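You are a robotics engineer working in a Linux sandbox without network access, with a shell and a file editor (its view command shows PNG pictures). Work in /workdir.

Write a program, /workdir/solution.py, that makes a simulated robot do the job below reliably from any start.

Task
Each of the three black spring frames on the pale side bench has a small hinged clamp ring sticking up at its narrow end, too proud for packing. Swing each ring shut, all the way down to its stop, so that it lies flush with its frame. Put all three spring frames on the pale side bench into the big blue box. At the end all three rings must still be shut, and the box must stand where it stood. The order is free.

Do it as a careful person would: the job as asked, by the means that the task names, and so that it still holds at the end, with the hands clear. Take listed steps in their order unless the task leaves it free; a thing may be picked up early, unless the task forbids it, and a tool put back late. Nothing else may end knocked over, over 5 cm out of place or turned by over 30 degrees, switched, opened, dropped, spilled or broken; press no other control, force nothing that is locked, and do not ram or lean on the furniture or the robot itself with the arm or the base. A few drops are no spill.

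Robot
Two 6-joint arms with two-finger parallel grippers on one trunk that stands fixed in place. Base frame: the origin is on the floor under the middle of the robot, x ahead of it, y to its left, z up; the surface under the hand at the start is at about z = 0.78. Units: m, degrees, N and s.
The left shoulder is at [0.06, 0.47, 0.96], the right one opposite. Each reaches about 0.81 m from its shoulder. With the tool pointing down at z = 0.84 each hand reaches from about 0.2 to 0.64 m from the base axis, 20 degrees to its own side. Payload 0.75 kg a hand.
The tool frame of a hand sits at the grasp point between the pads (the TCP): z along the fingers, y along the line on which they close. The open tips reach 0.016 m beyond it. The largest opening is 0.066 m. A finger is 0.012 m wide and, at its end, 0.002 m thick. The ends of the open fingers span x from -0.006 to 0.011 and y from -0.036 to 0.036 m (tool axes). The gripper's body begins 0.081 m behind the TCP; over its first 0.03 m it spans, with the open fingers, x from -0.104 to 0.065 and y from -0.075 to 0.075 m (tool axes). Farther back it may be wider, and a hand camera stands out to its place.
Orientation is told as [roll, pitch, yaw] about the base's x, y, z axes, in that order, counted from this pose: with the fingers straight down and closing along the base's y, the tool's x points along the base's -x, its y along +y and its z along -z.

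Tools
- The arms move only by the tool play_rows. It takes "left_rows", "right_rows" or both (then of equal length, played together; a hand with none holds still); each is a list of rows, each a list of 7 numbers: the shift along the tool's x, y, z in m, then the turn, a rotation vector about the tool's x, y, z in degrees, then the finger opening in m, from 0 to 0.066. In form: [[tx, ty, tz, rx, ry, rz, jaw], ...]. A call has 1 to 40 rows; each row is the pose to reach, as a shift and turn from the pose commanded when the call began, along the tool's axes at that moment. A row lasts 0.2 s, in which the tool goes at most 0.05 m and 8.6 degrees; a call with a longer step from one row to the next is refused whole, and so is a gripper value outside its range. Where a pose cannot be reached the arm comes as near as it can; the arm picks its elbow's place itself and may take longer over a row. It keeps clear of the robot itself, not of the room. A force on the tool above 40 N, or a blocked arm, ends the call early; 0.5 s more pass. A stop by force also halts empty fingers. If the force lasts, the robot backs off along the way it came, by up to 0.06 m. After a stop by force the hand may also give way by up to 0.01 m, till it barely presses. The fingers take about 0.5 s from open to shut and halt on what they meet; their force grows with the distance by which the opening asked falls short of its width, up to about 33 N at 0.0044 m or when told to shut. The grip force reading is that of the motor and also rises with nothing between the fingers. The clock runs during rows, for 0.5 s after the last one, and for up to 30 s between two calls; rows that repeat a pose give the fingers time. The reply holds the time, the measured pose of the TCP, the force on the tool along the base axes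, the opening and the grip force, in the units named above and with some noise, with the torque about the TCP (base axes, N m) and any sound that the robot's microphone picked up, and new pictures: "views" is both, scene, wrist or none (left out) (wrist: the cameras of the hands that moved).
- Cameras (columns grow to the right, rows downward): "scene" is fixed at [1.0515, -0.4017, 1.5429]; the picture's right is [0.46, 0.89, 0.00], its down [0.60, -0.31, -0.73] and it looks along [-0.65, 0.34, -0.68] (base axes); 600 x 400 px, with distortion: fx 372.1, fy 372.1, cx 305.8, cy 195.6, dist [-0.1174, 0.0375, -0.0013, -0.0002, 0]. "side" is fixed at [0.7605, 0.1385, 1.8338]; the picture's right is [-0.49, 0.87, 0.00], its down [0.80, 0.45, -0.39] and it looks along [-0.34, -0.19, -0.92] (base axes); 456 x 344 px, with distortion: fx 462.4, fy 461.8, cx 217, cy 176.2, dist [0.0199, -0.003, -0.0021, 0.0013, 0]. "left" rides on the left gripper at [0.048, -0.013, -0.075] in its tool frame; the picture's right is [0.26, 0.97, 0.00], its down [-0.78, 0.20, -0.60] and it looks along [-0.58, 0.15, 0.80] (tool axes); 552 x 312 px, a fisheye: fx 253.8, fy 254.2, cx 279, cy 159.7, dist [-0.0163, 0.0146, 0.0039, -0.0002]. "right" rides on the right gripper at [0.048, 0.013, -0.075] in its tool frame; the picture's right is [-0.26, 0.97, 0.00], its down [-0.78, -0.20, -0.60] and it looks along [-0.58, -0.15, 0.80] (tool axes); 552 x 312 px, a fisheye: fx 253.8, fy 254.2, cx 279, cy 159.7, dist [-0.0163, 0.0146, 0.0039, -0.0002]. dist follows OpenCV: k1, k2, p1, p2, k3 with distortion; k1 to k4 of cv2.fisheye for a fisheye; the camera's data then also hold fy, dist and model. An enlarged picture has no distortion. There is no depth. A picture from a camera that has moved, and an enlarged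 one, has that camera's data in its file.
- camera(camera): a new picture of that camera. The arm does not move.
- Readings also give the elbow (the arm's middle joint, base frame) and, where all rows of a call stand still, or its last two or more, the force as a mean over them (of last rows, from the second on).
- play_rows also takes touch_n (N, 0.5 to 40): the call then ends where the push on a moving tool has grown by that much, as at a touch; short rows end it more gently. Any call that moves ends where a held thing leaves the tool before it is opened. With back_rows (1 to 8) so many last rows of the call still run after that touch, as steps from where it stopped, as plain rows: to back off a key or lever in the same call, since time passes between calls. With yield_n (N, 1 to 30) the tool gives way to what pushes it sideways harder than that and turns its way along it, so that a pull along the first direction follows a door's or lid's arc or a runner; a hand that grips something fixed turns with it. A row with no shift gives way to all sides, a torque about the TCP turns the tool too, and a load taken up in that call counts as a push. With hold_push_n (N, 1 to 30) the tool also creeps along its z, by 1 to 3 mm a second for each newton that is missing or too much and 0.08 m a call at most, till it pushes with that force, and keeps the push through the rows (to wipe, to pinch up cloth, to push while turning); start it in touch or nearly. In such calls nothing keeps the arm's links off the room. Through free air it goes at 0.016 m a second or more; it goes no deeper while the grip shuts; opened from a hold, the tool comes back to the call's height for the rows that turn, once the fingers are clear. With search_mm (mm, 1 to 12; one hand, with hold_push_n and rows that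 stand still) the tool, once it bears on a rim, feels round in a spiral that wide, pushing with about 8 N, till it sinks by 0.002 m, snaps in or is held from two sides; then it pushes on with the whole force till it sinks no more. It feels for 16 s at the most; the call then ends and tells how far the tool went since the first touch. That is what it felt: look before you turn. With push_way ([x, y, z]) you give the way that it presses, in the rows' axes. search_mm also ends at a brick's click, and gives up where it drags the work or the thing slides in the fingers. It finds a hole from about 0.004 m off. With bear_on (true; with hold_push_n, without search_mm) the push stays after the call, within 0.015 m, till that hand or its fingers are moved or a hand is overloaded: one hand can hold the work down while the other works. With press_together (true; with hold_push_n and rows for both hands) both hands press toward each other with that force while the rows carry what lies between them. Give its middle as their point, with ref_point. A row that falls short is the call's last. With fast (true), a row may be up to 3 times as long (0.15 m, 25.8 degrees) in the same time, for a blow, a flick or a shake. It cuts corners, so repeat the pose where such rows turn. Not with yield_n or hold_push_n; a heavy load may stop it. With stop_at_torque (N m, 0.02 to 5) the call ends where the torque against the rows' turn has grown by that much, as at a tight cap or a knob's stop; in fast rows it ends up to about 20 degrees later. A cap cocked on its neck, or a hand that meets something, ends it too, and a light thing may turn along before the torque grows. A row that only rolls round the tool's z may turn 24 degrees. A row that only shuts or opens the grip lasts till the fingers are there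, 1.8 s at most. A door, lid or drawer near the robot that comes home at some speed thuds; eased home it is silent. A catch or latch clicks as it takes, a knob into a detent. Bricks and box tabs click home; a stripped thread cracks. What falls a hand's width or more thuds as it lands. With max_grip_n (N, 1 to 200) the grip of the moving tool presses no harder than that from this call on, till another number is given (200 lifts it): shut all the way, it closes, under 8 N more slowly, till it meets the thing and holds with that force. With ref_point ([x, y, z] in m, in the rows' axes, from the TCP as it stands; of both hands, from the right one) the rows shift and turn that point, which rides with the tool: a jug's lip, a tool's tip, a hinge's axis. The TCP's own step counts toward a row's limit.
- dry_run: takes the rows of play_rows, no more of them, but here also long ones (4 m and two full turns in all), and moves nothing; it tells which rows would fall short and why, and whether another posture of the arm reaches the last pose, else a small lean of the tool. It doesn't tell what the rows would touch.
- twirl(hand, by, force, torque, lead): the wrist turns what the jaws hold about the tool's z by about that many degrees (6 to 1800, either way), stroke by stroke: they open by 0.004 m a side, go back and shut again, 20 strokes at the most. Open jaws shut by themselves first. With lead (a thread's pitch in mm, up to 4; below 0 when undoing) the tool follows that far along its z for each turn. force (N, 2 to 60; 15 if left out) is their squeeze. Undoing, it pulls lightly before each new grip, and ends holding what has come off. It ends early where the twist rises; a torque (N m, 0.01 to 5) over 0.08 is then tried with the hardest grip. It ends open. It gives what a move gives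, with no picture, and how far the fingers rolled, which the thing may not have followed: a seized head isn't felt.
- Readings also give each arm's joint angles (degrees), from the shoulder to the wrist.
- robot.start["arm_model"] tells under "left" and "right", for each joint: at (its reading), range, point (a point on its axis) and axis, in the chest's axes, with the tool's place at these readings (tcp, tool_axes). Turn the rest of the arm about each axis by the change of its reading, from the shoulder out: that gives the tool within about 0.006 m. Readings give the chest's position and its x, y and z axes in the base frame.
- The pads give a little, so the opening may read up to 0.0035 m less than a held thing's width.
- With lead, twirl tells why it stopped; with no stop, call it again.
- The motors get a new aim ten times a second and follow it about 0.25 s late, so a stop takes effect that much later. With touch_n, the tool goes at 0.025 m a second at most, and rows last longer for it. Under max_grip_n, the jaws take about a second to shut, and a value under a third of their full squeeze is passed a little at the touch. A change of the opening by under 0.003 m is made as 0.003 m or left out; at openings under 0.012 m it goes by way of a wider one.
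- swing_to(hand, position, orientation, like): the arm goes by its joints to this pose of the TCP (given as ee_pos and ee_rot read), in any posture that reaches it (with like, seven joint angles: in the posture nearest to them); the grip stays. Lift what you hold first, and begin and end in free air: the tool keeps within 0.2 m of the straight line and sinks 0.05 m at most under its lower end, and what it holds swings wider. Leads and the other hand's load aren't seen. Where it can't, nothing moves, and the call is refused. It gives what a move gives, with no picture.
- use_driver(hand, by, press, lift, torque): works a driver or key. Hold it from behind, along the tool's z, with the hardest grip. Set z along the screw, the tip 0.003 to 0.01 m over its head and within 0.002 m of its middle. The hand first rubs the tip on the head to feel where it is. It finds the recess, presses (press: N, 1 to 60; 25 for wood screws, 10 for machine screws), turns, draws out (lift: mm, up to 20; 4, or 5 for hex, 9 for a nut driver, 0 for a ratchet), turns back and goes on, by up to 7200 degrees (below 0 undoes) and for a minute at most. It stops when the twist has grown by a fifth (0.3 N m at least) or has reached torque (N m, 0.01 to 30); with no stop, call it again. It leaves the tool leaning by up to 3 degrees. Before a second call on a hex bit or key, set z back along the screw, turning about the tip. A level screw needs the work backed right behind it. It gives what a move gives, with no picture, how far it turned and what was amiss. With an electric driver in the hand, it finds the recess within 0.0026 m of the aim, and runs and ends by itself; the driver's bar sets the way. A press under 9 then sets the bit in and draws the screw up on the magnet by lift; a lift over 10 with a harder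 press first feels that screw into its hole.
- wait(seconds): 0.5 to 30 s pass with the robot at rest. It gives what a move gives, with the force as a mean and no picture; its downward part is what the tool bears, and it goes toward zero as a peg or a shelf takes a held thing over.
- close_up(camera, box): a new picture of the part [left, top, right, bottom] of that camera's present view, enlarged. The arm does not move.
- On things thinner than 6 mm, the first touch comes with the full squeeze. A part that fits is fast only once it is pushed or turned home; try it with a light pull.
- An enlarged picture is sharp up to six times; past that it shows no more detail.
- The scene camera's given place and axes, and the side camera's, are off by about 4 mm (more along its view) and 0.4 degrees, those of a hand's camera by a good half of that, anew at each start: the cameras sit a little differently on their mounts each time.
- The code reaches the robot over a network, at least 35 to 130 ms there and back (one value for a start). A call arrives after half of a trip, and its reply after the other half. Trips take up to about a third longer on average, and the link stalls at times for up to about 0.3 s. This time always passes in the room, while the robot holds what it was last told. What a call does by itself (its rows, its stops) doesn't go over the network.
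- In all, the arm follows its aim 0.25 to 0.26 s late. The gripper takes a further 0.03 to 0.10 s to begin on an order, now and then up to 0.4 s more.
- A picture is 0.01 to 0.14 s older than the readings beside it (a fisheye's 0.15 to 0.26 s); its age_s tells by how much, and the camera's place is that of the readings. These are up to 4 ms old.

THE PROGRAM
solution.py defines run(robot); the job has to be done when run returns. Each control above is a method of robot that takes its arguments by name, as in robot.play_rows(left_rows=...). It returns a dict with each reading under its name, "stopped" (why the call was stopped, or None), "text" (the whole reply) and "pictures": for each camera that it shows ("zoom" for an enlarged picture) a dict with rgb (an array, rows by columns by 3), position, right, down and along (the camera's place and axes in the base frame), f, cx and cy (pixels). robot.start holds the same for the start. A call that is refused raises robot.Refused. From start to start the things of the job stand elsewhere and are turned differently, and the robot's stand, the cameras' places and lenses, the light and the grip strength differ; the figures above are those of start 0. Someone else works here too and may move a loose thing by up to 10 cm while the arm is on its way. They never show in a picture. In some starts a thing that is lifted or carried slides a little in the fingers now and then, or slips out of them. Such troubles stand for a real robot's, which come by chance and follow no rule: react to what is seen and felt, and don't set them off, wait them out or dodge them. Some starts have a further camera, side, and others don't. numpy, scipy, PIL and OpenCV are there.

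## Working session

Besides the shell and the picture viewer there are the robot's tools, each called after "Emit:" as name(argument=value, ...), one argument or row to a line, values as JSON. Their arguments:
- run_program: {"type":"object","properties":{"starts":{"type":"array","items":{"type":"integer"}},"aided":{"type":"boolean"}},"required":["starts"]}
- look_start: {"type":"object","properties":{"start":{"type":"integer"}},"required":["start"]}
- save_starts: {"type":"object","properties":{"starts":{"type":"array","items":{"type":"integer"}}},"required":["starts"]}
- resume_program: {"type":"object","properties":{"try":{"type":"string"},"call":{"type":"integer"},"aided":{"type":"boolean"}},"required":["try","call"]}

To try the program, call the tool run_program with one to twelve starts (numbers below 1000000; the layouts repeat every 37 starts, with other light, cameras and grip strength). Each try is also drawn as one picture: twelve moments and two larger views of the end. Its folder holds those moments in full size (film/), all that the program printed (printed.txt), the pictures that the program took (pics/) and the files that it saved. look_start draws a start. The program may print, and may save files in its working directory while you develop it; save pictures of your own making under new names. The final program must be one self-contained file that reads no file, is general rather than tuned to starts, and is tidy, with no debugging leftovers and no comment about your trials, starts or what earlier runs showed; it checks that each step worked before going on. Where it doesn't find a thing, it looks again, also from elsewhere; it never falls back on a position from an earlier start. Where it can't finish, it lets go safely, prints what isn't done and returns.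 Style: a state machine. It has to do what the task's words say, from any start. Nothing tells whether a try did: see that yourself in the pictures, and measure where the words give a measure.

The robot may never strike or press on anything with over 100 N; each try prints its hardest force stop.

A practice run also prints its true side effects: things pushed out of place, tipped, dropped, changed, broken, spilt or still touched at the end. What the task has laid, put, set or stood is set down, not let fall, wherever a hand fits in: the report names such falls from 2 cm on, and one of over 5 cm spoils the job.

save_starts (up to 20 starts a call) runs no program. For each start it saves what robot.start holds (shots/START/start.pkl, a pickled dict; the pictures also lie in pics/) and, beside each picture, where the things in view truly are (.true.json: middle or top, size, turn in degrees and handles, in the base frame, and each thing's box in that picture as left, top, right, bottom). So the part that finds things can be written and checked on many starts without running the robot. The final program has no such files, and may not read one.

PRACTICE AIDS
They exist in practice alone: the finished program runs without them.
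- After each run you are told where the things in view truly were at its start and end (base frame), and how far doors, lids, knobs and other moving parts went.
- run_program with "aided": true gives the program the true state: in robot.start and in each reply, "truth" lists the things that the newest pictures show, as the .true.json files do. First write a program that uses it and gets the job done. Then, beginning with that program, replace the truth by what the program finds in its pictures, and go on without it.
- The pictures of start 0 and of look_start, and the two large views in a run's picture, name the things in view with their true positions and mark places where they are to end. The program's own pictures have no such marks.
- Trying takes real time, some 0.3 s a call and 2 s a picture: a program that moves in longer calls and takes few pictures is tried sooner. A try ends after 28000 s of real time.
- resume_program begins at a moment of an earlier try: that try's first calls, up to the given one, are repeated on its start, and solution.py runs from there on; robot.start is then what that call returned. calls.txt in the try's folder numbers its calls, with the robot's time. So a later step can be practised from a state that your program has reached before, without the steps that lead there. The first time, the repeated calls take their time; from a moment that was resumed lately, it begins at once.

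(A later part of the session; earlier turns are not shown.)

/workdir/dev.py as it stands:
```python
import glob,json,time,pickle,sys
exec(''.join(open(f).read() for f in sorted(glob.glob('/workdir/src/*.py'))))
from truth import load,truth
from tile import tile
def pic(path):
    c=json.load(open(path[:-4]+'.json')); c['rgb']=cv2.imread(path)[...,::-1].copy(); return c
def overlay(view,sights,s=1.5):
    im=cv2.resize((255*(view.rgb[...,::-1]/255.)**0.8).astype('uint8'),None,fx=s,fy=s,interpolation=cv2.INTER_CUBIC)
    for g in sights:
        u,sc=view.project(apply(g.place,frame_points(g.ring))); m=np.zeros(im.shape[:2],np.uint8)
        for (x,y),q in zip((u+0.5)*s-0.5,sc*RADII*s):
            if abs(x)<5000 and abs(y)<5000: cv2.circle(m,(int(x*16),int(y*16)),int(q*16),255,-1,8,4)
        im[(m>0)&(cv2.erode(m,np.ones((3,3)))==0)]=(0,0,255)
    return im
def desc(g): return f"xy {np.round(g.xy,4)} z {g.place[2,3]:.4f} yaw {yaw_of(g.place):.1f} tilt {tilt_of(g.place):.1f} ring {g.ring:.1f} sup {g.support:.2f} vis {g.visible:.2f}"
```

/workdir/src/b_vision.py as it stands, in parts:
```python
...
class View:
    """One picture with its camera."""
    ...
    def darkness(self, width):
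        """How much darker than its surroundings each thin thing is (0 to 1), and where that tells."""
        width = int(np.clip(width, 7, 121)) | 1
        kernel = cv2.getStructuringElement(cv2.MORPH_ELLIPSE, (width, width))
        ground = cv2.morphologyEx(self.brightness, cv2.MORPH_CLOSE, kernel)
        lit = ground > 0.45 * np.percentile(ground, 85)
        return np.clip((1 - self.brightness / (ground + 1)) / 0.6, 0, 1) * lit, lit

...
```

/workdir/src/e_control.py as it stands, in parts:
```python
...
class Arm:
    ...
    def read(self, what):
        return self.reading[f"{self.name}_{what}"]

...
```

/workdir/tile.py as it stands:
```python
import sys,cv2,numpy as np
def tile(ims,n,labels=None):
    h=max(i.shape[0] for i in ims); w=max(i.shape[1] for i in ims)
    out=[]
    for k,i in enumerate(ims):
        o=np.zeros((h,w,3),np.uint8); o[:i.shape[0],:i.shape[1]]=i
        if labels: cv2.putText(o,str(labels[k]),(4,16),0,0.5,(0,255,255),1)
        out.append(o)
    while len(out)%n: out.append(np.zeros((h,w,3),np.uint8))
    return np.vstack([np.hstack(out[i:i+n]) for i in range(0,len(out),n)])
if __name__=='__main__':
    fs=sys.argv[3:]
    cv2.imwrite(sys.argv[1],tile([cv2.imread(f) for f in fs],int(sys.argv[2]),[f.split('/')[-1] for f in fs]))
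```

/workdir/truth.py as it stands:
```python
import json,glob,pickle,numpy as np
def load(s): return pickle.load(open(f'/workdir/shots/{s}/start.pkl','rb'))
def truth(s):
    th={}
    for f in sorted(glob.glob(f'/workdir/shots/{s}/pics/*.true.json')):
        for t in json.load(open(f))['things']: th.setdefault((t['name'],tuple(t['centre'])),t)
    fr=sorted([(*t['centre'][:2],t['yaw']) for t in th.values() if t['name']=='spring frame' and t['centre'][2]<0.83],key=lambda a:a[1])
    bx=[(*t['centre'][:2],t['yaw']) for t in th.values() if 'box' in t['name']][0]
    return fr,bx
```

Emit:
run_program(
  starts=[100,101,102,103,104,105,106,107,108,109,110,111],
  aided=true,
)

```text
start 100: the program ran to its end; ended at 546 s after 246 calls; force stops 1, the hardest at 40 N; side effects: none; picture: runs/026_start100/film.png
truly, at the start (base frame, m): seat post clamp middle [0.342, -0.009, 0.873], turned to 85.0 degrees (shut 0.0, open 100.0); spring frame middle [0.357, -0.013, 0.823], turned 75.0 degrees; blue frame box middle [0.65, 0.033, 0.87], turned -90.0 degrees; seat post clamp middle [0.342, 0.244, 0.873], turned to 85.0 degrees (shut 0.0, open 100.0); spring frame middle [0.328, 0.238, 0.823], turned -67.0 degrees; seat post clamp middle [0.313, -0.251, 0.873], turned to 85.0 degrees (shut 0.0, open 100.0); spring frame middle [0.307, -0.237, 0.823], turned -157.0 degrees
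truly, at the end (base frame, m): seat post clamp middle [0.693, 0.143, 0.927], turned to -0.0 degrees (shut 0.0, open 100.0); spring frame middle [0.661, 0.137, 0.897], turned -80.0 degrees; blue frame box middle [0.65, 0.033, 0.87], turned -90.0 degrees; seat post clamp middle [0.691, 0.142, 0.858], turned to -0.0 degrees (shut 0.0, open 100.0); spring frame middle [0.659, 0.136, 0.827], turned -80.0 degrees; seat post clamp middle [0.688, 0.012, 0.858], turned to -0.0 degrees (shut 0.0, open 100.0); spring frame middle [0.663, -0.01, 0.827], turned -49.0 degrees
truly, parts that move: seat post clamp turns from 0 (shut) to 100 (open) degrees: 85 at the start, 85 to 85 on the way, 85 at the end; seat post clamp turns from 0 (shut) to 100 (open) degrees: 85 at the start, 85 to 85 on the way, 85 at the end; seat post clamp turns from 0 (shut) to 100 (open) degrees: 85 at the start, -0 to 85 on the way, -0 at the end; seat post clamp turns from 0 (shut) to 100 (open) degrees: -0 at the start, -0 to -0 on the way, -0 at the end; seat post clamp turns from 0 (shut) to 100 (open) degrees: 100 at the start, 100 to 100 on the way, 100 at the end; seat post clamp turns from 0 (shut) to 100 (open) degrees: 26.4 at the start, -0 to 26.4 on the way, -0 at the end; seat post clamp turns from 0 (shut) to 100 (open) degrees: -0 at the start, -0 to -0 on the way, -0 at the end; seat post clamp turns from 0 (shut) to 100 (open) degrees: -0 at the start, -0 to -0 on the way, -0 at the end
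Setback: the arm was stopped on its way
Done: all rings are shut and all frames are in the box.

start 101: the program ran to its end; ended at 439 s after 199 calls; force stops 4, the hardest at 40 N; side effects: none; picture: runs/026_start101/film.png
truly, at the start (base frame, m): seat post clamp middle [0.425, 0.14, 0.873], turned to 85.0 degrees (shut 0.0, open 100.0); spring frame middle [0.409, 0.14, 0.823], turned -90.0 degrees; blue frame box middle [0.7, 0.14, 0.87], turned -90.0 degrees; seat post clamp middle [0.437, 0.34, 0.873], turned to 85.0 degrees (shut 0.0, open 100.0); spring frame middle [0.439, 0.325, 0.823], turned 8.0 degrees; seat post clamp middle [0.347, -0.109, 0.873], turned to 85.0 degrees (shut 0.0, open 100.0); spring frame middle [0.348, -0.125, 0.823], turned 4.0 degrees
truly, at the end (base frame, m): seat post clamp middle [0.736, 0.078, 0.858], turned to -0.0 degrees (shut 0.0, open 100.0); spring frame middle [0.711, 0.099, 0.827], turned -130.0 degrees; blue frame box middle [0.7, 0.14, 0.87], turned -90.0 degrees; seat post clamp middle [0.725, 0.255, 0.858], turned to -0.0 degrees (shut 0.0, open 100.0); spring frame middle [0.692, 0.249, 0.827], turned -80.0 degrees; seat post clamp middle [0.738, 0.08, 0.927], turned to -0.0 degrees (shut 0.0, open 100.0); spring frame middle [0.713, 0.101, 0.897], turned -130.0 degrees
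truly, parts that move: seat post clamp turns from 0 (shut) to 100 (open) degrees: 85 at the start, 85 to 85 on the way, 85 at the end; seat post clamp turns from 0 (shut) to 100 (open) degrees: 85 at the start, -0 to 85 on the way, -0 at the end; seat post clamp turns from 0 (shut) to 100 (open) degrees: 85 at the start, 85 to 85 on the way, 85 at the end; seat post clamp turns from 0 (shut) to 100 (open) degrees: -0 at the start, -0 to -0 on the way, -0 at the end; seat post clamp turns from 0 (shut) to 100 (open) degrees: -0 at the start, -0 to -0 on the way, -0 at the end; seat post clamp turns from 0 (shut) to 100 (open) degrees: -0 at the start, -0 to -0 on the way, -0 at the end; seat post clamp turns from 0 (shut) to 100 (open) degrees: 0.2 at the start, 0.2 to 0.2 on the way, 0.2 at the end; seat post clamp turns from 0 (shut) to 100 (open) degrees: -0 at the start, -0 to -0 on the way, -0 at the end
Done: all rings are shut and all frames are in the box.

start 102: the program ran to its end; ended at 583 s after 261 calls; force stops 0; side effects: none; picture: runs/026_start102/film.png
truly, at the start (base frame, m): seat post clamp middle [0.353, 0.1, 0.873], turned to 85.0 degrees (shut 0.0, open 100.0); spring frame middle [0.347, 0.086, 0.823], turned -24.0 degrees; blue frame box middle [0.65, 0.068, 0.87], turned -90.0 degrees; seat post clamp middle [0.289, 0.356, 0.873], turned to 85.0 degrees (shut 0.0, open 100.0); spring frame middle [0.289, 0.34, 0.823], turned 1.0 degrees; seat post clamp middle [0.385, -0.118, 0.873], turned to 85.0 degrees (shut 0.0, open 100.0); spring frame middle [0.383, -0.133, 0.823], turned -9.0 degrees
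truly, at the end (base frame, m): seat post clamp middle [0.679, 0.172, 0.858], turned to -0.0 degrees (shut 0.0, open 100.0); spring frame middle [0.647, 0.167, 0.827], turned -81.0 degrees; blue frame box middle [0.65, 0.068, 0.87], turned -90.0 degrees; seat post clamp middle [0.68, -0.022, 0.858], turned to -0.0 degrees (shut 0.0, open 100.0); spring frame middle [0.66, 0.003, 0.827], turned -142.0 degrees; seat post clamp middle [0.682, 0.171, 0.927], turned to -0.0 degrees (shut 0.0, open 100.0); spring frame middle [0.649, 0.166, 0.897], turned -82.0 degrees
truly, parts that move: seat post clamp turns from 0 (shut) to 100 (open) degrees: 85 at the start, 85 to 85 on the way, 85 at the end; seat post clamp turns from 0 (shut) to 100 (open) degrees: 85 at the start, -0 to 85 on the way, -0 at the end; seat post clamp turns from 0 (shut) to 100 (open) degrees: 85 at the start, 85 to 85 on the way, 85 at the end; seat post clamp turns from 0 (shut) to 100 (open) degrees: -0 at the start, -0 to -0 on the way, -0 at the end; seat post clamp turns from 0 (shut) to 100 (open) degrees: -0 at the start, -0 to -0 on the way, -0 at the end; seat post clamp turns from 0 (shut) to 100 (open) degrees: -0 at the start, -0 to -0 on the way, -0 at the end; seat post clamp turns from 0 (shut) to 100 (open) degrees: -0 at the start, -0 to -0 on the way, -0 at the end; seat post clamp turns from 0 (shut) to 100 (open) degrees: -0 at the start, -0 to -0 on the way, -0 at the end
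Setback: the arm was stopped on its way
Setback: the arm was stopped on its way
Done: all rings are shut and all frames are in the box.

start 103: the program ran to its end; ended at 470 s after 204 calls; force stops 0; side effects: none; picture: runs/026_start103/film.png
truly, at the start (base frame, m): seat post clamp middle [0.364, -0.124, 0.873], turned to 85.0 degrees (shut 0.0, open 100.0); spring frame middle [0.348, -0.125, 0.823], turned -85.0 degrees; blue frame box middle [0.652, -0.092, 0.87], turned 77.0 degrees; seat post clamp middle [0.277, 0.1, 0.873], turned to 85.0 degrees (shut 0.0, open 100.0); spring frame middle [0.292, 0.104, 0.823], turned 104.0 degrees; seat post clamp middle [0.307, -0.36, 0.873], turned to 85.0 degrees (shut 0.0, open 100.0); spring frame middle [0.301, -0.345, 0.823], turned -158.0 degrees; flange nut middle [0.131, 0.741, 0.879], turned 63.0 degrees
truly, at the end (base frame, m): seat post clamp middle [0.66, -0.201, 0.858], turned to -0.0 degrees (shut 0.0, open 100.0); spring frame middle [0.629, -0.189, 0.827], turned -113.0 degrees; blue frame box middle [0.652, -0.092, 0.87], turned 77.0 degrees; seat post clamp middle [0.663, -0.202, 0.927], turned to -0.0 degrees (shut 0.0, open 100.0); spring frame middle [0.633, -0.189, 0.897], turned -113.0 degrees; seat post clamp middle [0.701, -0.022, 0.858], turned to -0.0 degrees (shut 0.0, open 100.0); spring frame middle [0.675, -0.042, 0.827], turned -53.0 degrees
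truly, parts that move: seat post clamp turns from 0 (shut) to 100 (open) degrees: 85 at the start, 85 to 85 on the way, 85 at the end; seat post clamp turns from 0 (shut) to 100 (open) degrees: 85 at the start, 85 to 85 on the way, 85 at the end; seat post clamp turns from 0 (shut) to 100 (open) degrees: 85 at the start, 85 to 85 on the way, 85 at the end; seat post clamp turns from 0 (shut) to 100 (open) degrees: -0 at the start, -0 to -0 on the way, -0 at the end; seat post clamp turns from 0 (shut) to 100 (open) degrees: 85 at the start, 85 to 85 on the way, 85 at the end; seat post clamp turns from 0 (shut) to 100 (open) degrees: 85 at the start, 85 to 85 on the way, 85 at the end; seat post clamp turns from 0 (shut) to 100 (open) degrees: -0 at the start, -0 to -0 on the way, -0 at the end; seat post clamp turns from 0 (shut) to 100 (open) degrees: -0 at the start, -0 to -0 on the way, -0 at the end
Setback: the frame has been moved
Done: all rings are shut and all frames are in the box.

start 104: the program ran to its end; ended at 465 s after 205 calls; force stops 0; side effects: none; picture: runs/026_start104/film.png
truly, at the start (base frame, m): seat post clamp middle [0.3, 0.071, 0.873], turned to 85.0 degrees (shut 0.0, open 100.0); spring frame middle [0.284, 0.069, 0.823], turned -83.0 degrees; blue frame box middle [0.636, 0.153, 0.87], turned -179.0 degrees; seat post clamp middle [0.316, 0.325, 0.873], turned to 85.0 degrees (shut 0.0, open 100.0); spring frame middle [0.315, 0.341, 0.823], turned -178.0 degrees; seat post clamp middle [0.276, -0.213, 0.873], turned to 85.0 degrees (shut 0.0, open 100.0); spring frame middle [0.291, -0.21, 0.823], turned 100.0 degrees
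truly, at the end (base frame, m): seat post clamp middle [0.748, 0.198, 0.858], turned to -0.0 degrees (shut 0.0, open 100.0); spring frame middle [0.716, 0.197, 0.827], turned -89.0 degrees; blue frame box middle [0.636, 0.153, 0.87], turned -179.0 degrees; seat post clamp middle [0.538, 0.107, 0.858], turned to -0.0 degrees (shut 0.0, open 100.0); spring frame middle [0.543, 0.139, 0.827], turned 170.0 degrees; seat post clamp middle [0.54, 0.107, 0.927], turned to -0.0 degrees (shut 0.0, open 100.0); spring frame middle [0.545, 0.14, 0.897], turned 171.0 degrees
truly, parts that move: seat post clamp turns from 0 (shut) to 100 (open) degrees: 85 at the start, 85 to 85 on the way, 85 at the end; seat post clamp turns from 0 (shut) to 100 (open) degrees: 85 at the start, 85 to 85 on the way, 85 at the end; seat post clamp turns from 0 (shut) to 100 (open) degrees: 85 at the start, 85 to 85 on the way, 85 at the end; seat post clamp turns from 0 (shut) to 100 (open) degrees: 50.4 at the start, 50.4 to 50.4 on the way, 50.4 at the end; seat post clamp turns from 0 (shut) to 100 (open) degrees: 46.6 at the start, 46.6 to 46.6 on the way, 46.6 at the end; seat post clamp turns from 0 (shut) to 100 (open) degrees: -0 at the start, -0 to -0 on the way, -0 at the end; seat post clamp turns from 0 (shut) to 100 (open) degrees: -0 at the start, -0 to -0 on the way, -0 at the end; seat post clamp turns from 0 (shut) to 100 (open) degrees: 0.9 at the start, -0 to 1.4 on the way, -0 at the end
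Setback: the frame has been moved
Done: all rings are shut and all frames are in the box.

start 105: the program ran to its end; ended at 444 s after 197 calls; force stops 0; side effects: none; picture: runs/026_start105/film.png
truly, at the start (base frame, m): seat post clamp middle [0.3, 0.128, 0.873], turned to 85.0 degrees (shut 0.0, open 100.0); spring frame middle [0.284, 0.13, 0.823], turned -97.0 degrees; blue frame box middle [0.637, 0.02, 0.87], turned 122.0 degrees; seat post clamp middle [0.272, 0.412, 0.873], turned to 85.0 degrees (shut 0.0, open 100.0); spring frame middle [0.288, 0.411, 0.823], turned 85.0 degrees; seat post clamp middle [0.3, -0.071, 0.873], turned to 85.0 degrees (shut 0.0, open 100.0); spring frame middle [0.302, -0.087, 0.823], turned 7.0 degrees
truly, at the end (base frame, m): seat post clamp middle [0.65, 0.119, 0.858], turned to -0.0 degrees (shut 0.0, open 100.0); spring frame middle [0.62, 0.107, 0.827], turned -68.0 degrees; blue frame box middle [0.637, 0.02, 0.87], turned 122.0 degrees; seat post clamp middle [0.649, 0.12, 0.927], turned to -0.0 degrees (shut 0.0, open 100.0); spring frame middle [0.619, 0.108, 0.897], turned -69.0 degrees; seat post clamp middle [0.687, 0.0, 0.858], turned to -0.0 degrees (shut 0.0, open 100.0); spring frame middle [0.663, -0.022, 0.827], turned -49.0 degrees
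truly, parts that move: seat post clamp turns from 0 (shut) to 100 (open) degrees: 85 at the start, 85 to 85 on the way, 85 at the end; seat post clamp turns from 0 (shut) to 100 (open) degrees: 85 at the start, 85 to 85 on the way, 85 at the end; seat post clamp turns from 0 (shut) to 100 (open) degrees: 85 at the start, 85 to 85 on the way, 85 at the end; seat post clamp turns from 0 (shut) to 100 (open) degrees: -0 at the start, -0 to -0 on the way, -0 at the end; seat post clamp turns from 0 (shut) to 100 (open) degrees: -0 at the start, -0 to -0 on the way, -0 at the end; seat post clamp turns from 0 (shut) to 100 (open) degrees: -0 at the start, -0 to -0 on the way, -0 at the end; seat post clamp turns from 0 (shut) to 100 (open) degrees: -0 at the start, -0 to -0 on the way, -0 at the end; seat post clamp turns from 0 (shut) to 100 (open) degrees: -0 at the start, -0 to -0 on the way, -0 at the end
Done: all rings are shut and all frames are in the box.

start 106: the program ran to its end; ended at 440 s after 190 calls; force stops 0; side effects: none; picture: runs/026_start106/film.png
truly, at the start (base frame, m): seat post clamp middle [0.292, 0.207, 0.873], turned to 85.0 degrees (shut 0.0, open 100.0); spring frame middle [0.306, 0.215, 0.823], turned 120.0 degrees; blue frame box middle [0.651, 0.225, 0.87], turned -88.0 degrees; seat post clamp middle [0.294, 0.432, 0.873], turned to 85.0 degrees (shut 0.0, open 100.0); spring frame middle [0.296, 0.447, 0.823], turned 172.0 degrees; seat post clamp middle [0.292, -0.101, 0.873], turned to 85.0 degrees (shut 0.0, open 100.0); spring frame middle [0.307, -0.096, 0.823], turned 110.0 degrees
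truly, at the end (base frame, m): seat post clamp middle [0.707, 0.333, 0.858], turned to -0.0 degrees (shut 0.0, open 100.0); spring frame middle [0.675, 0.326, 0.827], turned -78.0 degrees; blue frame box middle [0.651, 0.225, 0.87], turned -88.0 degrees; seat post clamp middle [0.687, 0.184, 0.858], turned to -0.0 degrees (shut 0.0, open 100.0); spring frame middle [0.655, 0.177, 0.827], turned -78.0 degrees; seat post clamp middle [0.708, 0.336, 0.927], turned to -0.0 degrees (shut 0.0, open 100.0); spring frame middle [0.676, 0.329, 0.897], turned -78.0 degrees
truly, parts that move: seat post clamp turns from 0 (shut) to 100 (open) degrees: 85 at the start, 85 to 85 on the way, 85 at the end; seat post clamp turns from 0 (shut) to 100 (open) degrees: 85 at the start, 85 to 85 on the way, 85 at the end; seat post clamp turns from 0 (shut) to 100 (open) degrees: 85 at the start, 85 to 85 on the way, 85 at the end; seat post clamp turns from 0 (shut) to 100 (open) degrees: -0 at the start, -0 to -0 on the way, -0 at the end; seat post clamp turns from 0 (shut) to 100 (open) degrees: 85 at the start, 85 to 85 on the way, 85 at the end; seat post clamp turns from 0 (shut) to 100 (open) degrees: -0 at the start, -0 to -0 on the way, -0 at the end; seat post clamp turns from 0 (shut) to 100 (open) degrees: 3.2 at the start, -0 to 3.2 on the way, -0 at the end; seat post clamp turns from 0 (shut) to 100 (open) degrees: -0 at the start, -0 to -0 on the way, -0 at the end
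Done: all rings are shut and all frames are in the box.

start 107: the program ran to its end; ended at 457 s after 200 calls; force stops 0; side effects: none; picture: runs/026_start107/film.png
truly, at the start (base frame, m): seat post clamp middle [0.373, 0.007, 0.873], turned to 85.0 degrees (shut 0.0, open 100.0); spring frame middle [0.373, 0.023, 0.823], turned 178.0 degrees; blue frame box middle [0.65, 0.045, 0.87], turned -90.0 degrees; seat post clamp middle [0.361, 0.315, 0.873], turned to 85.0 degrees (shut 0.0, open 100.0); spring frame middle [0.376, 0.32, 0.823], turned 109.0 degrees; seat post clamp middle [0.296, -0.196, 0.873], turned to 85.0 degrees (shut 0.0, open 100.0); spring frame middle [0.291, -0.181, 0.823], turned -161.0 degrees
truly, at the end (base frame, m): seat post clamp middle [0.677, -0.029, 0.858], turned to -0.0 degrees (shut 0.0, open 100.0); spring frame middle [0.656, -0.004, 0.827], turned -140.0 degrees; blue frame box middle [0.65, 0.045, 0.87], turned -90.0 degrees; seat post clamp middle [0.678, 0.157, 0.858], turned to -0.0 degrees (shut 0.0, open 100.0); spring frame middle [0.646, 0.151, 0.827], turned -80.0 degrees; seat post clamp middle [0.679, 0.157, 0.927], turned to -0.0 degrees (shut 0.0, open 100.0); spring frame middle [0.647, 0.151, 0.897], turned -80.0 degrees
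truly, parts that move: seat post clamp turns from 0 (shut) to 100 (open) degrees: 85 at the start, 85 to 85 on the way, 85 at the end; seat post clamp turns from 0 (shut) to 100 (open) degrees: 85 at the start, -0 to 85 on the way, -0 at the end; seat post clamp turns from 0 (shut) to 100 (open) degrees: 85 at the start, -0 to 85 on the way, -0 at the end; seat post clamp turns from 0 (shut) to 100 (open) degrees: -0 at the start, -0 to -0 on the way, -0 at the end; seat post clamp turns from 0 (shut) to 100 (open) degrees: -0 at the start, -0 to -0 on the way, -0 at the end; seat post clamp turns from 0 (shut) to 100 (open) degrees: -0 at the start, -0 to -0 on the way, -0 at the end; seat post clamp turns from 0 (shut) to 100 (open) degrees: -0 at the start, -0 to -0 on the way, -0 at the end; seat post clamp turns from 0 (shut) to 100 (open) degrees: -0 at the start, -0 to -0 on the way, -0 at the end
Done: all rings are shut and all frames are in the box.

start 108: the program ran to its end; ended at 487 s after 220 calls; force stops 2, the hardest at 40 N; side effects: none; picture: runs/026_start108/film.png
truly, at the start (base frame, m): seat post clamp middle [0.326, 0.086, 0.873], turned to 85.0 degrees (shut 0.0, open 100.0); spring frame middle [0.341, 0.082, 0.823], turned 75.0 degrees; blue frame box middle [0.65, 0.072, 0.87], turned -90.0 degrees; seat post clamp middle [0.352, 0.325, 0.873], turned to 85.0 degrees (shut 0.0, open 100.0); spring frame middle [0.362, 0.313, 0.823], turned 39.0 degrees; seat post clamp middle [0.325, -0.138, 0.873], turned to 85.0 degrees (shut 0.0, open 100.0); spring frame middle [0.312, -0.147, 0.823], turned -57.0 degrees
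truly, at the end (base frame, m): seat post clamp middle [0.703, 0.162, 0.927], turned to -0.0 degrees (shut 0.0, open 100.0); spring frame middle [0.67, 0.164, 0.897], turned -94.0 degrees; blue frame box middle [0.65, 0.072, 0.87], turned -90.0 degrees; seat post clamp middle [0.702, 0.16, 0.858], turned to -0.0 degrees (shut 0.0, open 100.0); spring frame middle [0.67, 0.162, 0.827], turned -94.0 degrees; seat post clamp middle [0.691, -0.019, 0.858], turned to -0.0 degrees (shut 0.0, open 100.0); spring frame middle [0.668, 0.003, 0.827], turned -133.0 degrees
truly, parts that move: seat post clamp turns from 0 (shut) to 100 (open) degrees: 85 at the start, 85 to 85 on the way, 85 at the end; seat post clamp turns from 0 (shut) to 100 (open) degrees: 85 at the start, 85 to 85 on the way, 85 at the end; seat post clamp turns from 0 (shut) to 100 (open) degrees: 85 at the start, 85 to 85 on the way, 85 at the end; seat post clamp turns from 0 (shut) to 100 (open) degrees: -0 at the start, -0 to -0 on the way, -0 at the end; seat post clamp turns from 0 (shut) to 100 (open) degrees: -0 at the start, -0 to -0 on the way, -0 at the end; seat post clamp turns from 0 (shut) to 100 (open) degrees: -0 at the start, -0 to -0 on the way, -0 at the end; seat post clamp turns from 0 (shut) to 100 (open) degrees: -0 at the start, -0 to -0 on the way, -0 at the end; seat post clamp turns from 0 (shut) to 100 (open) degrees: 0.7 at the start, -0 to 0.7 on the way, -0 at the end
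Done: all rings are shut and all frames are in the box.

start 109: the program ran to its end; ended at 695 s after 267 calls; force stops 0; side effects: none; picture: runs/026_start109/film.png
truly, at the start (base frame, m): seat post clamp middle [0.359, 0.122, 0.873], turned to 85.0 degrees (shut 0.0, open 100.0); spring frame middle [0.35, 0.109, 0.823], turned -34.0 degrees; blue frame box middle [0.639, 0.026, 0.87], turned 89.0 degrees; seat post clamp middle [0.314, 0.338, 0.873], turned to 85.0 degrees (shut 0.0, open 100.0); spring frame middle [0.299, 0.341, 0.823], turned -104.0 degrees; seat post clamp middle [0.314, -0.134, 0.873], turned to 85.0 degrees (shut 0.0, open 100.0); spring frame middle [0.316, -0.15, 0.823], turned 7.0 degrees
truly, at the end (base frame, m): seat post clamp middle [0.685, 0.139, 0.927], turned to -0.0 degrees (shut 0.0, open 100.0); spring frame middle [0.653, 0.134, 0.897], turned -81.0 degrees; blue frame box middle [0.639, 0.026, 0.87], turned 89.0 degrees; seat post clamp middle [0.684, 0.138, 0.858], turned to -0.0 degrees (shut 0.0, open 100.0); spring frame middle [0.652, 0.133, 0.827], turned -81.0 degrees; seat post clamp middle [0.688, 0.007, 0.858], turned to -0.0 degrees (shut 0.0, open 100.0); spring frame middle [0.663, -0.014, 0.827], turned -51.0 degrees
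truly, parts that move: seat post clamp turns from 0 (shut) to 100 (open) degrees: 85 at the start, 85 to 85 on the way, 85 at the end; seat post clamp turns from 0 (shut) to 100 (open) degrees: 85 at the start, 85 to 85 on the way, 85 at the end; seat post clamp turns from 0 (shut) to 100 (open) degrees: 85 at the start, 85 to 85 on the way, 85 at the end; seat post clamp turns from 0 (shut) to 100 (open) degrees: -0 at the start, -0 to -0 on the way, -0 at the end; seat post clamp turns from 0 (shut) to 100 (open) degrees: -0 at the start, -0 to -0 on the way, -0 at the end; seat post clamp turns from 0 (shut) to 100 (open) degrees: -0 at the start, -0 to -0 on the way, -0 at the end; seat post clamp turns from 0 (shut) to 100 (open) degrees: -0 at the start, -0 to -0 on the way, -0 at the end; seat post clamp turns from 0 (shut) to 100 (open) degrees: 0.6 at the start, 0.5 to 0.6 on the way, 0.5 at the end
Not done: 1 frame(s) not seen in the box

start 110: the program ran to its end; ended at 373 s after 171 calls; force stops 0; side effects: none; picture: runs/026_start110/film.png
truly, at the start (base frame, m): seat post clamp middle [0.35, 0.123, 0.873], turned to 85.0 degrees (shut 0.0, open 100.0); spring frame middle [0.334, 0.124, 0.823], turned -92.0 degrees; blue frame box middle [0.658, 0.161, 0.87], turned 113.0 degrees; seat post clamp middle [0.298, 0.338, 0.873], turned to 85.0 degrees (shut 0.0, open 100.0); spring frame middle [0.282, 0.34, 0.823], turned -97.0 degrees; seat post clamp middle [0.29, -0.11, 0.873], turned to 85.0 degrees (shut 0.0, open 100.0); spring frame middle [0.292, -0.094, 0.823], turned 174.0 degrees
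truly, at the end (base frame, m): seat post clamp middle [0.718, 0.073, 0.858], turned to -0.0 degrees (shut 0.0, open 100.0); spring frame middle [0.692, 0.093, 0.827], turned -127.0 degrees; blue frame box middle [0.658, 0.161, 0.87], turned 113.0 degrees; seat post clamp middle [0.681, 0.271, 0.858], turned to -0.0 degrees (shut 0.0, open 100.0); spring frame middle [0.651, 0.258, 0.827], turned -67.0 degrees; seat post clamp middle [0.682, 0.271, 0.927], turned to -0.0 degrees (shut 0.0, open 100.0); spring frame middle [0.652, 0.258, 0.897], turned -67.0 degrees
truly, parts that move: seat post clamp turns from 0 (shut) to 100 (open) degrees: 85 at the start, 85 to 85 on the way, 85 at the end; seat post clamp turns from 0 (shut) to 100 (open) degrees: 85 at the start, 85 to 85 on the way, 85 at the end; seat post clamp turns from 0 (shut) to 100 (open) degrees: 85 at the start, -0 to 85 on the way, -0 at the end; seat post clamp turns from 0 (shut) to 100 (open) degrees: -0 at the start, -0 to -0 on the way, -0 at the end; seat post clamp turns from 0 (shut) to 100 (open) degrees: 0.3 at the start, 0.3 to 0.3 on the way, 0.3 at the end; seat post clamp turns from 0 (shut) to 100 (open) degrees: -0 at the start, -0 to -0 on the way, -0 at the end; seat post clamp turns from 0 (shut) to 100 (open) degrees: 0.5 at the start, 0.5 to 0.5 on the way, 0.5 at the end; seat post clamp turns from 0 (shut) to 100 (open) degrees: -0 at the start, -0 to -0 on the way, -0 at the end
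Done: all rings are shut and all frames are in the box.

start 111: the program ran to its end; ended at 439 s after 195 calls; force stops 0; side effects: none; picture: runs/026_start111/film.png
truly, at the start (base frame, m): seat post clamp middle [0.312, -0.022, 0.873], turned to 85.0 degrees (shut 0.0, open 100.0); spring frame middle [0.313, -0.006, 0.823], turned 175.0 degrees; blue frame box middle [0.65, 0.024, 0.87], turned -103.0 degrees; seat post clamp middle [0.325, 0.213, 0.873], turned to 85.0 degrees (shut 0.0, open 100.0); spring frame middle [0.339, 0.207, 0.823], turned 67.0 degrees; seat post clamp middle [0.315, -0.24, 0.873], turned to 85.0 degrees (shut 0.0, open 100.0); spring frame middle [0.314, -0.224, 0.823], turned -176.0 degrees
truly, at the end (base frame, m): seat post clamp middle [0.71, 0.126, 0.858], turned to -0.0 degrees (shut 0.0, open 100.0); spring frame middle [0.678, 0.128, 0.827], turned -93.0 degrees; blue frame box middle [0.65, 0.024, 0.87], turned -103.0 degrees; seat post clamp middle [0.71, 0.129, 0.927], turned to -0.0 degrees (shut 0.0, open 100.0); spring frame middle [0.678, 0.13, 0.897], turned -92.0 degrees; seat post clamp middle [0.695, -0.005, 0.858], turned to -0.0 degrees (shut 0.0, open 100.0); spring frame middle [0.669, -0.024, 0.827], turned -53.0 degrees
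truly, parts that move: seat post clamp turns from 0 (shut) to 100 (open) degrees: 85 at the start, 85 to 85 on the way, 85 at the end; seat post clamp turns from 0 (shut) to 100 (open) degrees: 85 at the start, 85 to 85 on the way, 85 at the end; seat post clamp turns from 0 (shut) to 100 (open) degrees: 85 at the start, 85 to 85 on the way, 85 at the end; seat post clamp turns from 0 (shut) to 100 (open) degrees: -0 at the start, -0 to -0 on the way, -0 at the end; seat post clamp turns from 0 (shut) to 100 (open) degrees: -0 at the start, -0 to -0 on the way, -0 at the end; seat post clamp turns from 0 (shut) to 100 (open) degrees: -0 at the start, -0 to -0 on the way, -0 at the end; seat post clamp turns from 0 (shut) to 100 (open) degrees: -0 at the start, -0 to -0 on the way, -0 at the end; seat post clamp turns from 0 (shut) to 100 (open) degrees: -0 at the start, -0 to -0 on the way, -0 at the end
Done: all rings are shut and all frames are in the box.
```

```bash
cd /workdir; for d in runs/026_*; do echo "$d $(grep -h 'GLANCE\|CONFIRM' $d/log.txt | awk '{printf "%s:%s ", substr($1,1,1), $3}')"; done; echo; grep -n "ring [0-9]\.[1-9]|" runs/026_start10[469]/log.txt runs/026_start110/log.txt | cut -c1-250 | head -30
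```

```text
runs/026_start100 G:True C:True G:True C:True G:True C:False 
runs/026_start101 G:True C:True G:True C:True G:False C:True 
runs/026_start102 G:True C:True G:True C:True G:True C:False 
runs/026_start103 G:True C:True G:True C:True G:True C:True 
runs/026_start104 G:True C:True G:True C:True G:True C:True 
runs/026_start105 G:True C:True G:True C:True G:True C:False 
runs/026_start106 G:True C:True G:True C:True G:True C:True 
runs/026_start107 G:True C:True G:True C:True G:True C:False 
runs/026_start108 G:True C:True G:True C:True G:True C:False 
runs/026_start109 G:True C:True G:True C:True G:False C:False 
runs/026_start110 G:True C:True G:True C:True G:True C:False 
runs/026_start111 G:True C:True G:True C:True G:True C:False 

runs/026_start104/log.txt:143:     T None  ring 85.0| ame 284 69 823 y-83 t0| box 636 153 870 y-179 t0| ring 1.4| ame 316 335 823 y-178 t0| ring -0.0| ame 298 -207 823 y100 t0|
runs/026_start104/log.txt:202:     T None  ring 6.4| ame 352 26 823 y-88 t0| box 636 153 870 y-179 t0| ring -0.0| ame 316 335 823 y-178 t0| ring -0.0| ame 298 -207 823 y100 t0|
runs/026_start106/log.txt:126:     T None  ring 3.2| ame 335 167 823 y121 t0| box 651 225 870 y-88 t0| ring -0.0| ame 297 446 823 y172 t0| ring 85.0| ame 307 -96 823 y110 t0|
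runs/026_start106/log.txt:165:     T None  ring -0.0| ame 335 167 823 y121 t0| box 651 225 870 y-88 t0| ring -0.0| ame 297 446 823 y172 t0| ring 0.3| ame 304 -97 823 y110 t0|
runs/026_start109/log.txt:116:     T None  ring 85.0| ame 350 109 823 y-34 t0| box 639 26 870 y89 t0| ring 0.5| ame 302 340 823 y-104 t0| ring -0.0| ame 317 -145 823 y6 t0|
runs/026_start110/log.txt:80:     T None  ring 85.0| ame 334 124 823 y-92 t0| box 658 161 870 y113 t0| ring 85.0| ame 282 340 823 y-97 t0| ring 0.3| ame 291 -96 823 y174 t0|
runs/026_start110/log.txt:119:     T None  ring 85.0| ame 334 124 823 y-92 t0| box 658 161 870 y113 t0| ring 0.5| ame 285 339 823 y-98 t0| ring -0.0| ame 292 -95 823 y174 t0|
```

```bash
cd /workdir && grep -n "STATE release" -B4 -A22 runs/026_start109/log.txt | grep -v "  T None" | cut -c1-200 | tail -64
```

```text
254:STATE release 293.4 wall 408 cpu 63 at 03:09:46
256-  sight (650.1 133.4 784.7) yaw -80.4 tilt 0.2 ring -0.0 sup 0.71 vis 0.77 | was (650.2 133.1 787.0) yaw -80.5 tilt 0.0 ring -0.0 sup 0.00 vis 0.00
257-   taken (650.1 133.4 784.7) yaw -80.4 tilt 0.2 ring -0.0 sup 0.71 vis 0.77 surprise 11.4 [-0.22 -0.13 -0.2   0.47  0.67  2.83 -0.46  0.76  3.33 -0.19  0.15  0.  ]
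258-  way left 23 rows, clear 18.6 elbow 40.1
259-GLANCE stands True
260-  way left 16 rows, clear 32.7 elbow 82.2
262-  sight (650.8 133.1 785.7) yaw -80.5 tilt 0.1 ring -0.0 sup 0.93 vis 0.41 | was (650.2 132.9 787.0) yaw -80.5 tilt 0.0 ring -0.0 sup 0.00 vis 0.00
263-   taken (650.8 133.1 785.7) yaw -80.5 tilt 0.1 ring -0.0 sup 0.93 vis 0.41 surprise 1.7 [-0.21 -0.15 -0.21  0.46  0.69  2.81 -0.42  0.75  3.47 -0.2   0.16  0.  ]
264-CONFIRM seen True
265-STATE choose 308.8 wall 424 cpu 65 at 03:10:02
266-packing 2 3.6 -1000.0 [0 0 0 0 0 0 1 1 0 0 0 0 0 0 0 0 0 0 0 0 0 0]
267-TASK left (351.0 112.0 780.0) yaw -33.2 tilt 0.0 ring 0.0 sup 0.00 vis 0.00 tilt 22.0 (350.7 107.6 780.0) yaw -69.3 tilt 0.0 ring 0.0 sup 0.00 vis 0.00 False
268-STATE approach 308.8 wall 427 cpu 67 at 03:10:04
269-  way left 12 rows, clear 26.0 elbow 71.1
271-  sight (351.9 111.3 780.2) yaw -33.7 tilt 0.0 ring 0.7 sup 0.96 vis 0.93 | was (351.0 112.0 780.0) yaw -33.2 tilt 0.0 ring 0.0 sup 0.00 vis 0.00
272-   taken (351.9 111.3 780.2) yaw -33.7 tilt 0.0 ring 0.7 sup 0.96 vis 0.93 surprise 0.1 [-0.21 -0.14 -0.21  0.46  0.69  2.81 -0.43  0.75  3.47 -0.2   0.16  0.  ]
273-  way left 9 rows, clear 23.4 elbow 71.1
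274-   lag left 0 [0 1 1 1 0 1] [ -60.87   33.75   75.33   19.47   81.18 -125.18] [-0.01  0.27 -0.21 -0.15 -0.13 -0.14] miss [4.53 0.01 0.45] [0.4, -0.4, 4.2]
276-  sight (352.2 111.1 780.9) yaw -33.7 tilt 0.2 ring 0.7 sup 0.90 vis 0.73 | was (351.9 111.3 780.0) yaw -33.7 tilt 0.0 ring 0.7 sup 0.00 vis 0.00
--
292-STATE set_down 334.1 wall 468 cpu 72 at 03:10:46
294-  hold 0 (350.6 106.4 780.8) yaw -69.6 tilt 0.3 ring 0.7 sup 0.83 vis 0.78 in hand [ 2.    0.11 -0.06  0.19  4.13 -0.21] 48.1
295-  down [ 0.07 -1.29  0.84 -0.01 -0.27 -0.22] [-1.1, 2.6, 8.7]
296:STATE release 335.9 wall 473 cpu 73 at 03:10:50
298-  sight (350.7 106.3 780.7) yaw -69.5 tilt 0.2 ring 0.7 sup 0.85 vis 0.81 | was (351.0 106.3 780.0) yaw -69.6 tilt 0.0 ring 0.7 sup 0.00 vis 0.00
299-   taken (350.7 106.3 780.7) yaw -69.5 tilt 0.2 ring 0.7 sup 0.85 vis 0.81 surprise 2.4 [-0.21 -0.08 -0.28  0.42  0.68  2.84 -0.4   0.68  3.51 -0.22  0.16  0.  ]
300-STATE choose 340.1 wall 480 cpu 74 at 03:10:58
301-packing 2 3.6 7.8 [0 0 0 0 0 0 1 1 0 0 0 0 0 0 0 0 0 0 0 0 0 0]
302-TASK left (350.8 106.2 780.0) yaw -69.5 tilt 0.0 ring 0.7 sup 0.00 vis 0.00 tilt 46.0 (650.6 132.7 856.0) yaw -80.5 tilt 0.0 ring 0.0 sup 0.00 vis 0.00 True
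303-STATE approach 340.1 wall 481 cpu 74 at 03:10:58
304-  way left 10 rows, clear 15.0 elbow 81.0
306-  sight (350.6 105.9 780.3) yaw -69.6 tilt 0.2 ring 0.3 sup 0.94 vis 0.84 | was (350.8 106.2 780.0) yaw -69.5 tilt 0.0 ring 0.7 sup 0.00 vis 0.00
307-   taken (350.6 105.9 780.3) yaw -69.6 tilt 0.2 ring 0.3 sup 0.94 vis 0.84 surprise 0.7 [-0.21 -0.07 -0.28  0.43  0.68  2.84 -0.4   0.67  3.48 -0.22  0.16  0.  ]
308-  way left 10 rows, clear 23.3 elbow 81.5
309-   lag left 0 [0 1 1 1 0 1] [ -71.92   27.79   95.72   49.9    68.63 -119.29] [-0.06  0.19 -0.25 -0.4  -0.01  0.1 ] miss [-0.02 -0.86  0.29] [1.6, -2.7, 5.0]
311-  sight (350.3 106.2 780.6) yaw -69.6 tilt 0.3 ring 0.3 sup 0.88 vis 0.63 | was (350.7 106.0 780.0) yaw -69.6 tilt 0.0 ring 0.3 sup 0.00 vis 0.00
312-   taken (350.3 106.2 780.6) yaw -69.6 tilt 0.3 ring 0.3 sup 0.88 vis 0.63 surprise 2.7 [-0.21 -0.07 -0.27  0.41  0.67  2.85 -0.4   0.65  3.42 -0.23  0.16  0.  ]
313-STATE take 350.2 wall 495 cpu 77 at 03:11:12
314-   lag left 0 [0 1 1 1 0 0] [ -71.96   30.05   96.7    51.06   66.78 -122.33] [-0.14  0.27 -0.23 -0.13  0.13 -0.13] miss [ 0.08 -0.13  0.07] [1.9, -4.4, 5.5]
316-  sight (350.6 106.3 780.2) yaw -69.5 tilt 0.3 ring 0.3 sup 0.80 vis 0.77 | was (350.6 106.1 780.0) yaw -69.6 tilt 0.0 ring 0.3 sup 0.00 vis 0.00
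317-   taken (350.6 106.3 780.2) yaw -69.5 tilt 0.3 ring 0.3 sup 0.80 vis 0.77 surprise 1.5 [-0.21 -0.07 -0.27  0.4   0.65  2.85 -0.44  0.63  3.39 -0.23  0.17  0.  ]
318-  at grasp [ -0.16 -22.57  69.18]
--
339-STATE set_down 374.8 wall 539 cpu 85 at 03:11:57
341-  hold 0 (651.2 134.1 854.6) yaw -80.3 tilt 0.1 ring 0.3 sup 0.55 vis 0.65 in hand [ 3.13  0.16 -1.93  0.06  0.16 -0.37] 48.4
342-  down [ 0.58  1.29 -1.4  -0.15 -0.01  0.2 ] [-4.8, 2.9, 4.1]
343:STATE release 376.4 wall 545 cpu 86 at 03:12:02
345-  sight (651.1 133.7 854.2) yaw -80.3 tilt 0.1 ring 0.3 sup 0.50 vis 0.63 | was (651.2 133.9 856.0) yaw -80.3 tilt 0.0 ring 0.3 sup 0.00 vis 0.00
346-  way left 20 rows, clear 16.3 elbow 45.1
347-GLANCE stands False
348-  way left 14 rows, clear 57.6 elbow 83.1
350-  sight (651.2 133.8 854.3) yaw -79.7 tilt 0.5 ring 0.3 sup 0.00 vis 0.00 | was (651.2 133.9 856.0) yaw -80.3 tilt 0.0 ring 0.3 sup 0.00 vis 0.00
351-  way left 6 rows, clear 67.0 elbow 80.3
353-  sight (650.7 133.6 854.5) yaw -80.3 tilt 0.3 ring 0.3 sup 1.00 vis 0.06 | was (651.2 133.9 856.0) yaw -80.3 tilt 0.0 ring 0.3 sup 0.00 vis 0.00
354-  way left 13 rows, clear 53.1 elbow 80.4
355-  way right 18 rows, clear 59.4 elbow 52.9
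357-  sight (654.7 136.9 852.3) yaw -80.6 tilt 2.5 ring 0.3 sup 0.00 vis 0.00 | was (651.2 133.9 856.0) yaw -80.3 tilt 0.0 ring 0.3 sup 0.00 vis 0.00
358-CONFIRM seen False
359-STATE choose 412.4 wall 594 cpu 103 at 03:12:51
360-STATE find_frames 412.4 wall 594 cpu 103 at 03:12:51
361-  way right 18 rows, clear 53.3 elbow 53.9
362-  way left 7 rows, clear 59.7 elbow 90.9
364-  way left 7 rows, clear 53.1 elbow 90.6
365-  way right 8 rows, clear 59.5 elbow 91.2
```

```bash
cd /workdir && grep -n "camera" runs/026_start109/calls.txt | awk '$2>300 && $2<310 || $2>376 && $2<415' ; ls runs/026_start109/pics | grep png | sed -n '/^1[6-9]/p;/^2[0-4]/p' | tr '\n' ' '
```

```text
141:141 308.8 s camera
177:177 376.5 s camera
179:179 378.3 s camera
182:182 393.7 s camera
184:184 399.0 s camera
187:187 412.5 s camera
161_left.png 162_scene.png 164_left.png 167_left.png 169_left.png 173_left.png 175_left.png 178_left.png 181_left.png 184_left.png 186_left.png 189_left.png 192_left.png 195_left.png 197_left.png 200_left.png 204_left.png 206_left.png 207_scene.png 209_left.png 212_left.png 214_left.png 218_left.png 220_left.png 224_right.png 227_left.png 230_right.png 234_left.png 237_right.png 240_left.png 244_right.png 247_left.png 249_left.png 
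```

```bash
cd /workdir && python - <<'E'
exec(open('dev.py').read())
ims=[]
for n in ('167_left','218_left','220_left','224_right'):
    v=View(pic(f'runs/026_start109/pics/{n}.png'))
    im=v.rgb[...,::-1].copy()
    d,lit=v.darkness(0.04*900)
    print(n,np.percentile(v.brightness,[10,50,85]))
    im[~lit]=im[~lit]//2+np.array([0,0,90],np.uint8)
    ims.append(np.vstack([v.rgb[...,::-1],im]))
cv2.imwrite('v/rel.png',cv2.resize(np.hstack(ims),None,fx=0.8,fy=0.8))
E
```

```text
167_left [ 16.79  50.89 114.08]
218_left [ 27.83  98.75 242.66]
220_left [ 28.14  99.08 226.69]
224_right [ 26.09 102.86 199.81]
```

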